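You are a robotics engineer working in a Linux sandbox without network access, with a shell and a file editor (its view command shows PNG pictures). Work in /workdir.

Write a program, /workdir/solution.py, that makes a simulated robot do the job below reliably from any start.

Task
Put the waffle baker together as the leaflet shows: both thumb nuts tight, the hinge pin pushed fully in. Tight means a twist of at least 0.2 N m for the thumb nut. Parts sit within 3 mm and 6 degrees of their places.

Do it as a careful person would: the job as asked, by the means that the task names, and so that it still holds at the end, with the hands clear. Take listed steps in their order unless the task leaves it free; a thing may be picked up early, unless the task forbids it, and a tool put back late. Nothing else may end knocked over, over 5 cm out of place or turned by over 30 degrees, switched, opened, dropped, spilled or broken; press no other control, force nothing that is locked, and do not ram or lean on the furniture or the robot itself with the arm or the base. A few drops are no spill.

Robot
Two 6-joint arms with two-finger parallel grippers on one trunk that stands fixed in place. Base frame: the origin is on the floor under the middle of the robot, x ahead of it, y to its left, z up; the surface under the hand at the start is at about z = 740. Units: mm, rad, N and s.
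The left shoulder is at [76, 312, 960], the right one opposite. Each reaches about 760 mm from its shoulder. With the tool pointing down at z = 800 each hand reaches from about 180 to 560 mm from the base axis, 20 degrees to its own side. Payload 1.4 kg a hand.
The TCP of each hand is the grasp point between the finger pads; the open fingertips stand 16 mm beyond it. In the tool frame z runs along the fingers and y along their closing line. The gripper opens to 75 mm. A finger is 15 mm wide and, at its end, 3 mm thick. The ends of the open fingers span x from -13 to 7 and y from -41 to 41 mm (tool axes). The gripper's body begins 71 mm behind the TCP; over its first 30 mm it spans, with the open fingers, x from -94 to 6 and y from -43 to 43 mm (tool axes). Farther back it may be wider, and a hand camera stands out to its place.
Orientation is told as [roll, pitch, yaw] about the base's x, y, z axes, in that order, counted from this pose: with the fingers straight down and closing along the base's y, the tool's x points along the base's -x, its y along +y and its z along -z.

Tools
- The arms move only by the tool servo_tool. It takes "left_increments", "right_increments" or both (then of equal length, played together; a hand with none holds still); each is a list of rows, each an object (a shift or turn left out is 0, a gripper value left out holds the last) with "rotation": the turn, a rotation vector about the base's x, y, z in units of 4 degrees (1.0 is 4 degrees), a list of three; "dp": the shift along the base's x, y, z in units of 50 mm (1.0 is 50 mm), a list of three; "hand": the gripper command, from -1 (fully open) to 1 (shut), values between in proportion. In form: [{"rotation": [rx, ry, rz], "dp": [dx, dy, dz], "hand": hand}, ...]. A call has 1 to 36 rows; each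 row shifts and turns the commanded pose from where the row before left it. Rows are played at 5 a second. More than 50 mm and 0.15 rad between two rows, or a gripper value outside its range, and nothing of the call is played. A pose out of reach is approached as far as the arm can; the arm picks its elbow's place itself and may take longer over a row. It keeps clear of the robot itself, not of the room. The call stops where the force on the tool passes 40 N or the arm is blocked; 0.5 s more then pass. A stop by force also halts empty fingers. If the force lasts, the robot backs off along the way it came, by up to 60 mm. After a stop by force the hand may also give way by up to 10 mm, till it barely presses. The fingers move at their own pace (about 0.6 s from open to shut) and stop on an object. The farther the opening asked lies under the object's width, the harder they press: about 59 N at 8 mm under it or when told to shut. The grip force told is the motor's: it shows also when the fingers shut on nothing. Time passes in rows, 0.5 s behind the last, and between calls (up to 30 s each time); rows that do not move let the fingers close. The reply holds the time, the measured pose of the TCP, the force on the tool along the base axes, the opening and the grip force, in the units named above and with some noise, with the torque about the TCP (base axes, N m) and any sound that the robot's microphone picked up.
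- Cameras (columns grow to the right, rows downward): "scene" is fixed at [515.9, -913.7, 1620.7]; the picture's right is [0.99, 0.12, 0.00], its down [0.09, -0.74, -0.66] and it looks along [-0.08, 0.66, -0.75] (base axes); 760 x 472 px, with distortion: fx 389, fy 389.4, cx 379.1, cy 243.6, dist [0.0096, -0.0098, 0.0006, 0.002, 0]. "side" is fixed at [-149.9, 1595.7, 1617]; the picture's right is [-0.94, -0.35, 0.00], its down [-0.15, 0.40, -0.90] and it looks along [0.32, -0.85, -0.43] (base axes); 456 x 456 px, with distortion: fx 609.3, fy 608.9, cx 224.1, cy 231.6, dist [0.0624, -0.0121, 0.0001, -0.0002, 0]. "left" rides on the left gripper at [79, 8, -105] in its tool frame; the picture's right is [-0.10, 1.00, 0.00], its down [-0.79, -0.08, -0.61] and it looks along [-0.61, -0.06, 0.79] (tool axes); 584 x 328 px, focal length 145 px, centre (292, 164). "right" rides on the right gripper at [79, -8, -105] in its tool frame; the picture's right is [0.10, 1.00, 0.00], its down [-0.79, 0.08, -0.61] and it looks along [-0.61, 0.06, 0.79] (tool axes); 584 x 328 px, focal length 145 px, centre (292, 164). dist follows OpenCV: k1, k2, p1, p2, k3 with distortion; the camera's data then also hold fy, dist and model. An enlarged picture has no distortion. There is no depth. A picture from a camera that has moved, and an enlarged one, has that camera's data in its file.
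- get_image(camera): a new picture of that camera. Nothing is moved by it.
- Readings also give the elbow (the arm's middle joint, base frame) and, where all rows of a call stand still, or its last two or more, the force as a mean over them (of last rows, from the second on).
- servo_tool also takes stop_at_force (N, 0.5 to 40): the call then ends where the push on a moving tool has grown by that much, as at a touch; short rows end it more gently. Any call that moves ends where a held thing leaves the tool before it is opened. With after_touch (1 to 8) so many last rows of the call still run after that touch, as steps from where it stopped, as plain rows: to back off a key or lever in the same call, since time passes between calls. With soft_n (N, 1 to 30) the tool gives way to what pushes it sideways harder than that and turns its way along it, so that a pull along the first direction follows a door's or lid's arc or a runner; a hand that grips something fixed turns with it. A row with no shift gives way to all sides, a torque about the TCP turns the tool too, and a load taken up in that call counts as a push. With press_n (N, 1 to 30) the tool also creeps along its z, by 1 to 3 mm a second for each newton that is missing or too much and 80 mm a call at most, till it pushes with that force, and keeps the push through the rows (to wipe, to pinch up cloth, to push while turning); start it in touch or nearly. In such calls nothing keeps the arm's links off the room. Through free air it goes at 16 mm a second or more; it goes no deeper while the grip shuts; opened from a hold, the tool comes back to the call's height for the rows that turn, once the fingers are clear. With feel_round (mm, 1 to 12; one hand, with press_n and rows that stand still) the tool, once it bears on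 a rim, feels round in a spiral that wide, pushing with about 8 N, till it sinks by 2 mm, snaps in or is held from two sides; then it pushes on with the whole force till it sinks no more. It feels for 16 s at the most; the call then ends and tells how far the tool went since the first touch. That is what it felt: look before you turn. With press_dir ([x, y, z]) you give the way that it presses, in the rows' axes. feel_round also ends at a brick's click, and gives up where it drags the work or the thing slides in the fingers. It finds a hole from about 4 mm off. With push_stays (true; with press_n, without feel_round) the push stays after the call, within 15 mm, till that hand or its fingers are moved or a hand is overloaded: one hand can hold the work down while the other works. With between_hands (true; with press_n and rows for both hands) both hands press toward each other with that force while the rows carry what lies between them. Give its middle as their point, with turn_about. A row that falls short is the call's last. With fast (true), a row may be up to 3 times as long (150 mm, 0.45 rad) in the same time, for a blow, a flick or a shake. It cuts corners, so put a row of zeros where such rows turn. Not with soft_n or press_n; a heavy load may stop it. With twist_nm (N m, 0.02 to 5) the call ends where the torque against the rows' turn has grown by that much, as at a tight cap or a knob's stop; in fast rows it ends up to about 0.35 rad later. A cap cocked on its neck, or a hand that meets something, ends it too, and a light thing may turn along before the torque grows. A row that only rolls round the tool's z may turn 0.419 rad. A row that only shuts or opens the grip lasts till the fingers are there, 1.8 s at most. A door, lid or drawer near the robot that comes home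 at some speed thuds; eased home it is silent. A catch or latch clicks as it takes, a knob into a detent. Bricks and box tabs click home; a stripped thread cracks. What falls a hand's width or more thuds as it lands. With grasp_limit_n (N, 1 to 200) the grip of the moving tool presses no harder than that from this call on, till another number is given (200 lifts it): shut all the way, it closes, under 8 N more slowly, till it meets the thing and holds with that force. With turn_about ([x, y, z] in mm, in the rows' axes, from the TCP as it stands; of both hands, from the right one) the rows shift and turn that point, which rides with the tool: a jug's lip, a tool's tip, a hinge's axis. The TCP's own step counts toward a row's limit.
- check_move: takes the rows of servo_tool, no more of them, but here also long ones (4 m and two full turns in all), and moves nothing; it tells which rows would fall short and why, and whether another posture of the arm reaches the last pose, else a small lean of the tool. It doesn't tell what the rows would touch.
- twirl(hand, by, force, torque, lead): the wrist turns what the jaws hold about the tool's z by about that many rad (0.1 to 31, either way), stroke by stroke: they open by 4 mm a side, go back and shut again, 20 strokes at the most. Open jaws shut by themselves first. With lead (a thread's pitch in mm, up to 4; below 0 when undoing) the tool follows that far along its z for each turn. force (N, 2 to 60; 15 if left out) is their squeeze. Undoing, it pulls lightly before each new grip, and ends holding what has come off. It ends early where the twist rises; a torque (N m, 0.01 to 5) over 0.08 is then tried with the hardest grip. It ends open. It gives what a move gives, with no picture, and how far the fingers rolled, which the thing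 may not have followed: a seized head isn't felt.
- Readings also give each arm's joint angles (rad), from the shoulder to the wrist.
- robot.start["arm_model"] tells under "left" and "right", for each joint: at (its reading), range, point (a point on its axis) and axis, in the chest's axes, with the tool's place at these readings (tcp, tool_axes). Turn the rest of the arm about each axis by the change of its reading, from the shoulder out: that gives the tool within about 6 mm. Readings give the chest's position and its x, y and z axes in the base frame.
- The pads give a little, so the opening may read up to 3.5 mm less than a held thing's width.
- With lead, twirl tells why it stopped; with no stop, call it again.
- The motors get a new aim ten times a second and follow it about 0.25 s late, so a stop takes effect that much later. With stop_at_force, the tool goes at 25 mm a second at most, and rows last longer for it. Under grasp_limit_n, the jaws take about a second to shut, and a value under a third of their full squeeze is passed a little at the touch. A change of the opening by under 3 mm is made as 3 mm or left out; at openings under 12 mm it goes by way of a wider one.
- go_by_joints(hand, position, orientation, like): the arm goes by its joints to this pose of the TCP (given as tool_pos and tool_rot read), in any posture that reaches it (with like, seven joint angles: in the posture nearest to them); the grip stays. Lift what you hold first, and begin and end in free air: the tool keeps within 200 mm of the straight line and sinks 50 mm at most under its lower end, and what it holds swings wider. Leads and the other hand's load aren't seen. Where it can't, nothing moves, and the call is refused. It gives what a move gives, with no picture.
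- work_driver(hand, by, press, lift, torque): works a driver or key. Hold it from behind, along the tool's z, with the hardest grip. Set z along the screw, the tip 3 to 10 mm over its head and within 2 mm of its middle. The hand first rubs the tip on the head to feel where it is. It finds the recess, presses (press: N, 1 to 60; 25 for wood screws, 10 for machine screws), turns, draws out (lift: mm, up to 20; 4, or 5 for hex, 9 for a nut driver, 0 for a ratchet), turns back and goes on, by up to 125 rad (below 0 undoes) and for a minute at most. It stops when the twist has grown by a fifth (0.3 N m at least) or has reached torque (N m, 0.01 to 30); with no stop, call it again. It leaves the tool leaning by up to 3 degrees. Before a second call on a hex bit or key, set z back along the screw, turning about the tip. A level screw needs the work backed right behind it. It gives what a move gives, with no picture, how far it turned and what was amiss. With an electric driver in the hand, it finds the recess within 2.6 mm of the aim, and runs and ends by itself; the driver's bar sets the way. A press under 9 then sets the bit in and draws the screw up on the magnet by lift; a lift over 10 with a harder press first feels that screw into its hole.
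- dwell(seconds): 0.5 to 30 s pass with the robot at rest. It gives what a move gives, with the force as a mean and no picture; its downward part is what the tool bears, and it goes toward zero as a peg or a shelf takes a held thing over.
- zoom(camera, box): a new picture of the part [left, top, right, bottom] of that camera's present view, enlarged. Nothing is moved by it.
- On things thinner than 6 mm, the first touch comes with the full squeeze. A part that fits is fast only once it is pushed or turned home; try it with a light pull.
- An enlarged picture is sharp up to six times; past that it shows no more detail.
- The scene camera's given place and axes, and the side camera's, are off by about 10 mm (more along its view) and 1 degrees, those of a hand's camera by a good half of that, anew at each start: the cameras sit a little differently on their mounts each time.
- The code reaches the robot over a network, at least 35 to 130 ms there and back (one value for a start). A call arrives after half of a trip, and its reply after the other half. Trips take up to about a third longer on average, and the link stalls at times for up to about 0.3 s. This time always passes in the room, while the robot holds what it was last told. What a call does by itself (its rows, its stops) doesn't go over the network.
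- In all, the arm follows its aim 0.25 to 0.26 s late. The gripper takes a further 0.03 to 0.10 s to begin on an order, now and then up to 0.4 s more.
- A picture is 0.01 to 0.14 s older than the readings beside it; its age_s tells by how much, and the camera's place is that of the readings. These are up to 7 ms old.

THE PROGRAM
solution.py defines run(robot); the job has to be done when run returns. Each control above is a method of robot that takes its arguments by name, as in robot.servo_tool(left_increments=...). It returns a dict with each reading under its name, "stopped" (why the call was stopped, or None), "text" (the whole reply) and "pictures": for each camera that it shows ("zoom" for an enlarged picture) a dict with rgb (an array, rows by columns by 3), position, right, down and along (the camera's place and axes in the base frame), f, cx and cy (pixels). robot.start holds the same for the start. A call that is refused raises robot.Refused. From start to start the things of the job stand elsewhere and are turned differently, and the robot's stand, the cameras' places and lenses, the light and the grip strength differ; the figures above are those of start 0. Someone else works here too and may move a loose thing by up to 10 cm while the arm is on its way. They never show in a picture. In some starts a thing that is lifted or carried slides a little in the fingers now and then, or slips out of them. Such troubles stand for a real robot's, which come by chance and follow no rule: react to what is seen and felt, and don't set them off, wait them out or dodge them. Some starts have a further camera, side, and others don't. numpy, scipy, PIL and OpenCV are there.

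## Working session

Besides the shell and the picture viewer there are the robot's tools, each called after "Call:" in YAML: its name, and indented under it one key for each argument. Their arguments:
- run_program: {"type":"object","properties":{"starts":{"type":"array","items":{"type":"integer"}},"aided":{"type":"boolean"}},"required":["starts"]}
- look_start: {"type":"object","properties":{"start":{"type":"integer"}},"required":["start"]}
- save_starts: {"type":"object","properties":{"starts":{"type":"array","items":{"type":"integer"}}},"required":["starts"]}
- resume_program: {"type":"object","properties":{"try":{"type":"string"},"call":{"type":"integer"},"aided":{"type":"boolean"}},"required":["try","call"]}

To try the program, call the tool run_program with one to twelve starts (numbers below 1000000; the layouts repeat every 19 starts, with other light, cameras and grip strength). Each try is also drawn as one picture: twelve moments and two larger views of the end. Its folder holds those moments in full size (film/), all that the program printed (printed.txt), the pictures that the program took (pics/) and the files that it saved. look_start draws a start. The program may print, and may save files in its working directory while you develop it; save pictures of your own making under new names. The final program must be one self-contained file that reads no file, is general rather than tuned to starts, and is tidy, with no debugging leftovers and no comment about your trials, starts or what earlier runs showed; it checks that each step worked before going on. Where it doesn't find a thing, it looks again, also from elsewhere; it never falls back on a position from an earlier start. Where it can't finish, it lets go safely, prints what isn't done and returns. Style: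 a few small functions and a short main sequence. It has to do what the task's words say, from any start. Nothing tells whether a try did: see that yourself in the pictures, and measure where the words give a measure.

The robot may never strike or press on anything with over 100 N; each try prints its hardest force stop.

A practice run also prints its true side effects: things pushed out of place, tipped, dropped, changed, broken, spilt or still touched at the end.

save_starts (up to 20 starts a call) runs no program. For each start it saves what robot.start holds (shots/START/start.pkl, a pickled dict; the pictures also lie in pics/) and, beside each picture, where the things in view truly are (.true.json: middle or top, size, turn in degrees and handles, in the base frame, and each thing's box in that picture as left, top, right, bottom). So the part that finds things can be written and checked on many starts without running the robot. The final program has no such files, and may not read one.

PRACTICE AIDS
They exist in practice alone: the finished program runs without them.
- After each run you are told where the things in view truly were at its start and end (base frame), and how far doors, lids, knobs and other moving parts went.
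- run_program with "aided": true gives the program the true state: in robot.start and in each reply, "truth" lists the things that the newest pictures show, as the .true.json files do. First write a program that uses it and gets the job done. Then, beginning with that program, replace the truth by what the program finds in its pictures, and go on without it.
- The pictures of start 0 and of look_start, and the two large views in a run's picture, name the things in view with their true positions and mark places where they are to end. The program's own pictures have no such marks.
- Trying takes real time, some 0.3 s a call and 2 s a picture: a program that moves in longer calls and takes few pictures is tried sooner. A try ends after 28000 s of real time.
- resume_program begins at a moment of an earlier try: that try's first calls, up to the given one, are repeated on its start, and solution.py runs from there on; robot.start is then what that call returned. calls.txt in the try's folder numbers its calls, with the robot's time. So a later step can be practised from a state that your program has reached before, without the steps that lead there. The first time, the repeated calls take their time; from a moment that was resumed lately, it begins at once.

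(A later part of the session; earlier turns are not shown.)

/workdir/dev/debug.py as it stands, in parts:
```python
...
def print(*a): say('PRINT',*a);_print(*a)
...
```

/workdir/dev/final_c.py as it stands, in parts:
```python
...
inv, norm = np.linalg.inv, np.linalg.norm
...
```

```bash
cd /workdir && cat > /tmp/chk.py <<'EOF'
import numpy as np
R={76001:((562,92,-84),(578,93),(578,93),(594,96),(675,95),(567,194),(589,-5)),
76004:((534,9,-91),(549,8),(551,9),(567,9),(647,-3),(552,109),(548,-91)),
76005:((507,-148,-97),(524,-151),(524,-149),(539,-151),(618,-171),(535,-50),(511,-249)),
76009:((507,-142,-105),(523,-146),(522,-145),(538,-151),(614,-181),(548,-50),(497,-243)),
76010:((490,-80,-94),(506,-81),(506,-80),(522,-82),(601,-98),(513,18),(498,-181)),
76011:((503,35,-89),(520,35),(520,35),(536,36),(616,27),(517,135),(521,-65)),
76014:((578,28,-84),(595,31),(595,31),(611,33),(692,31),(583,130),(605,-69)),
76018:((508,-20,-86),(524,-18),(525,-17),(541,-17),(622,-21),(516,81),(531,-118)),
76002:((501,76,-89),(517,77),(518,76),(534,77),(614,68),(514,176),(519,-24)),
76008:((527,68,-95),(543,67),(544,68),(559,66),(638,48),(552,167),(534,-33)),
76013:((540,107,-81),(556,110),(555,109),(570,112),(653,114),(540,209),(570,11)),
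76016:((567,96,-90),(584,95),(584,96),(600,96),(680,86),(583,196),(583,-4))}
G=np.array([(16,0),(16,0),(32,0),(113,-10),(16,100),(16,-100)])
for s,(b,*P) in R.items():
    a=np.radians(b[2]+90);M=np.array([[np.cos(a),-np.sin(a)],[np.sin(a),np.cos(a)]])
    print(s,np.linalg.norm((np.array(P)-b[:2])@M-G,axis=1).round(1))
EOF
python3 /tmp/chk.py; ls runs/044_start76011; cat src/88_screwing.py; grep -n -i 'twist' runs/044_start76011/calls.txt | tail -4 | cut -c1-250; cmp solution.py dev/final_c.py && echo same
```

```text
76001 [0.7 0.7 0.7 1.2 1.  1. ]
76004 [1.2 1.  1.1 0.2 0.4 0.4]
76005 [1.5 1.5 0.9 0.7 0.7 0.4]
76009 [0.6 1.2 0.7 0.4 0.6 0.5]
76010 [0.1 1.1 0.2 1.  0.6 1. ]
76011 [1.  1.  1.1 0.2 0.4 0.4]
76014 [1.7 1.7 2.  1.3 1.  1. ]
76018 [0.9 2.2 1.3 1.2 1.  0.6]
76002 [0.7 1.  1.1 0.2 1.3 0.4]
76008 [0.4 1.8 0.8 0.7 0.8 0.2]
76013 [0.5 0.9 1.6 0.8 0.7 1.5]
76016 [1.4 1.  1.  0.  0.  0. ]
calls.txt
film
film.png
pics
printed.txt
solution.py


# ---------------------------------------------------------------- making the nuts and the pin fast

PITCH, NUT_DOWN = 1.0, 60.2


def nut_height(bench, nut):
    return (inv(bench.base.pose) @ nut.pose)[2, 3]


def widest_stroke(bench, nut, seat):
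    """The arm that can turn the nut farthest at one go, and its poses through that turn with the nut right down."""
    centre, found = bench.base.pose @ shift(*seat.goals[0][:2, 3], NUT_DOWN + 13), []
    for arm, lean in itertools.product(bench.arms, range(0, 51, 5)):
        tools = np.array([centre @ turn(Z, degrees * DEG) @ pinch(lean, 8) for degrees in range(168, -170, -7)])
        good = strain(bench, arm, np.array([tools, shift(z=8) @ tools]), nut, 38).max(0) < 0.8
        for ok, run in itertools.groupby(range(len(tools)), good.__getitem__):
            run = list(run)
            spare = max(len(run) - 20, 0) // 2
            found.append((ok * (min(len(run), 20) - lean / 12), arm, tools[run[spare:len(run) - spare]]))
    merit, arm, tools = max(found, key=lambda entry: entry[0])
    if merit <= 0:
        raise Trouble('there is no room to turn the nut')
    return arm, tools


def tighten(bench, nut, seat):
    """Turns the nut down, stroke by stroke, until it stands against a twist well over the one asked for."""
    arm, tools = widest_stroke(bench, nut, seat)
    say('STROKE', arm.side, len(tools), e6(tools[0] @ DOWN))
    park(bench, arm.other)
    travel(bench, arm, shift(z=30) @ tools[len(tools) // 2], width=38)
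    look(bench, arm, *bench.baker())
    arm.glide(shift(z=nut_height(bench, nut) - NUT_DOWN) @ tools[len(tools) // 2], pace=6)
    advance, height, stops = PITCH * 7 * (len(tools) - 1) / 360, nut_height(bench, nut) - NUT_DOWN, 0
    for count in range(int(9 / advance) + 4):
        stroke = list(shift(z=max(height - advance / 2, 0)) @ tools)
        now = np.argmin([norm(gap(arm.pose, tool)[3:]) for tool in stroke])
        if arm.play([38, *stroke[now::-1], 0]) or not gripped(arm, GRASPS['nut'][0]):
            raise Trouble('the fingers have missed the nut')
        stopped = arm.play(stroke[1:], twist_nm=0.5 if stops == 2 else 0.3)
        say('TURN', count, height, stopped, gap(stroke[0], arm.pose)[5] / DEG, arm.width, arm.torque * 100)
        if stops == 2 and height < 1.2 and arm.width > EMPTY:
            return release(bench, arm)
        stops = (stops + 1) % 3 if stopped and 'torque' in (arm.reply['stopped'] or '') else 0
        height -= advance
        if stopped or count % 3 == 2:
            nut.loosen(doubt((0.1, 0.1, 1), 0.1))
            look(bench, arm, *bench.baker(), at=around(nut.pose[:3, 3], 30))
            height = nut_height(bench, nut) - NUT_DOWN
    release(bench, arm)
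    raise Trouble('the nut is not tight')


def head_gap(bench, pin, seat):
    """Looks across the pin, as squarely as it can be seen, at the gap between its head and the post."""
    head = pin.pose[:3, 3]
    for arm, aslant in ((bench.nearest_arm(head), 5), (bench.right, 25), (bench.right, 55)):
        face(bench, arm, head, 280, aslant + (heading(bench.base.pose) - np.arctan2(*(head - arm.root)[1::-1])) / DEG)
        if pin in look(bench, arm, *bench.baker(), at=pin.frame(30)):
            say('HOME', *misfit(bench, pin, seat))
            return misfit(bench, pin, seat)[0]
    return np.inf


def push_home(bench, pin, seat):
    """Pushes on the pin's head with the shut fingertips, ever harder, until it is seen to lie against the post."""
    head_end = bench.base.pose @ seat.goals @ shift(-10.8)
    tools = np.concatenate([head_end @ turn(Y, -lean * DEG) @ DOWN @ shift(*-FINGER[4]) for lean in (45, 40, 35, 30)])
    costs = np.array([strain(bench, arm, tools, pin, 0) + 0.3 * abs(tools[:, 2, 1]) for arm in bench.arms])
    arm, tool = bench.arms[costs.min(1).argmin()], tools[costs.min(0).argmin()]
    way = bench.base.pose[:3, :3] @ seat.way
    for beyond in (12, 22, 32):
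        out = max(misfit(bench, pin, seat)[0], 0)
        behind = shift(*-(out + 20) * way) @ tool
        park(bench, arm.other)
        travel(bench, arm, shift(z=40) @ behind, width=0)
        look(bench, arm, *bench.baker(), at=pin.frame(30))
        arm.settle(behind)
        arm.nudge(gap(behind, shift(*beyond * way) @ tool), pace=4)
        say('PUSHED', e6(inv(head_end[0]) @ arm.pose @ shift(*FINGER[4])), arm.force)
        arm.glide(behind, shift(z=70) @ behind)
        halfway = bench.base.pose @ seat.before(out / 2) @ seat.goals[0]
        pin.expect(halfway, doubt((out / 2 + 3, 0.2, 0.2), 0.3), bench.base)
        if head_gap(bench, pin, seat) < 0.8 + beyond / 25:
            return
    raise Trouble('the pin is not fully in')
same
```

View /workdir/runs/044_start76011/film.png

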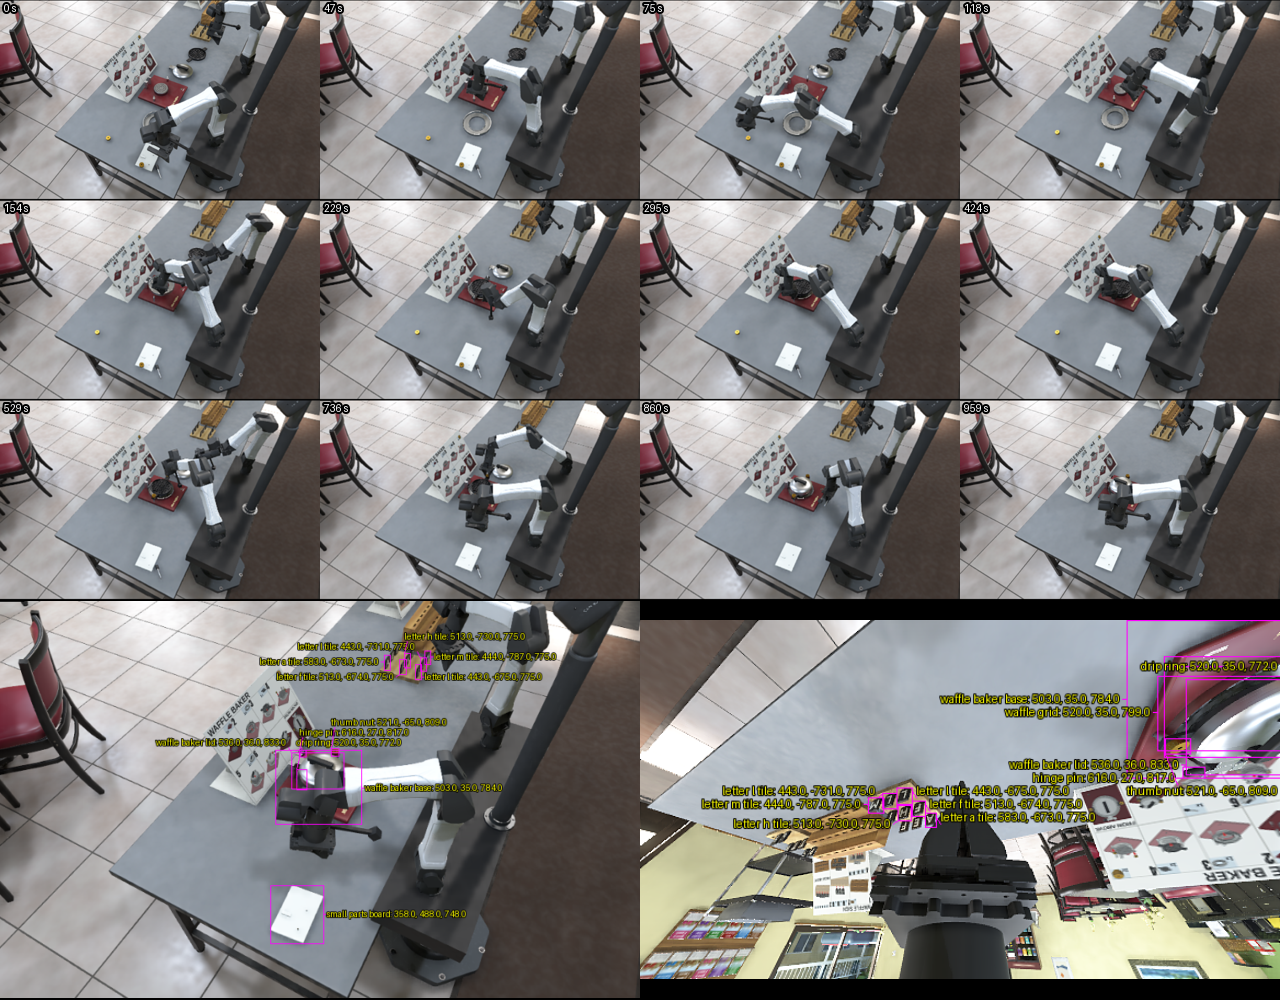

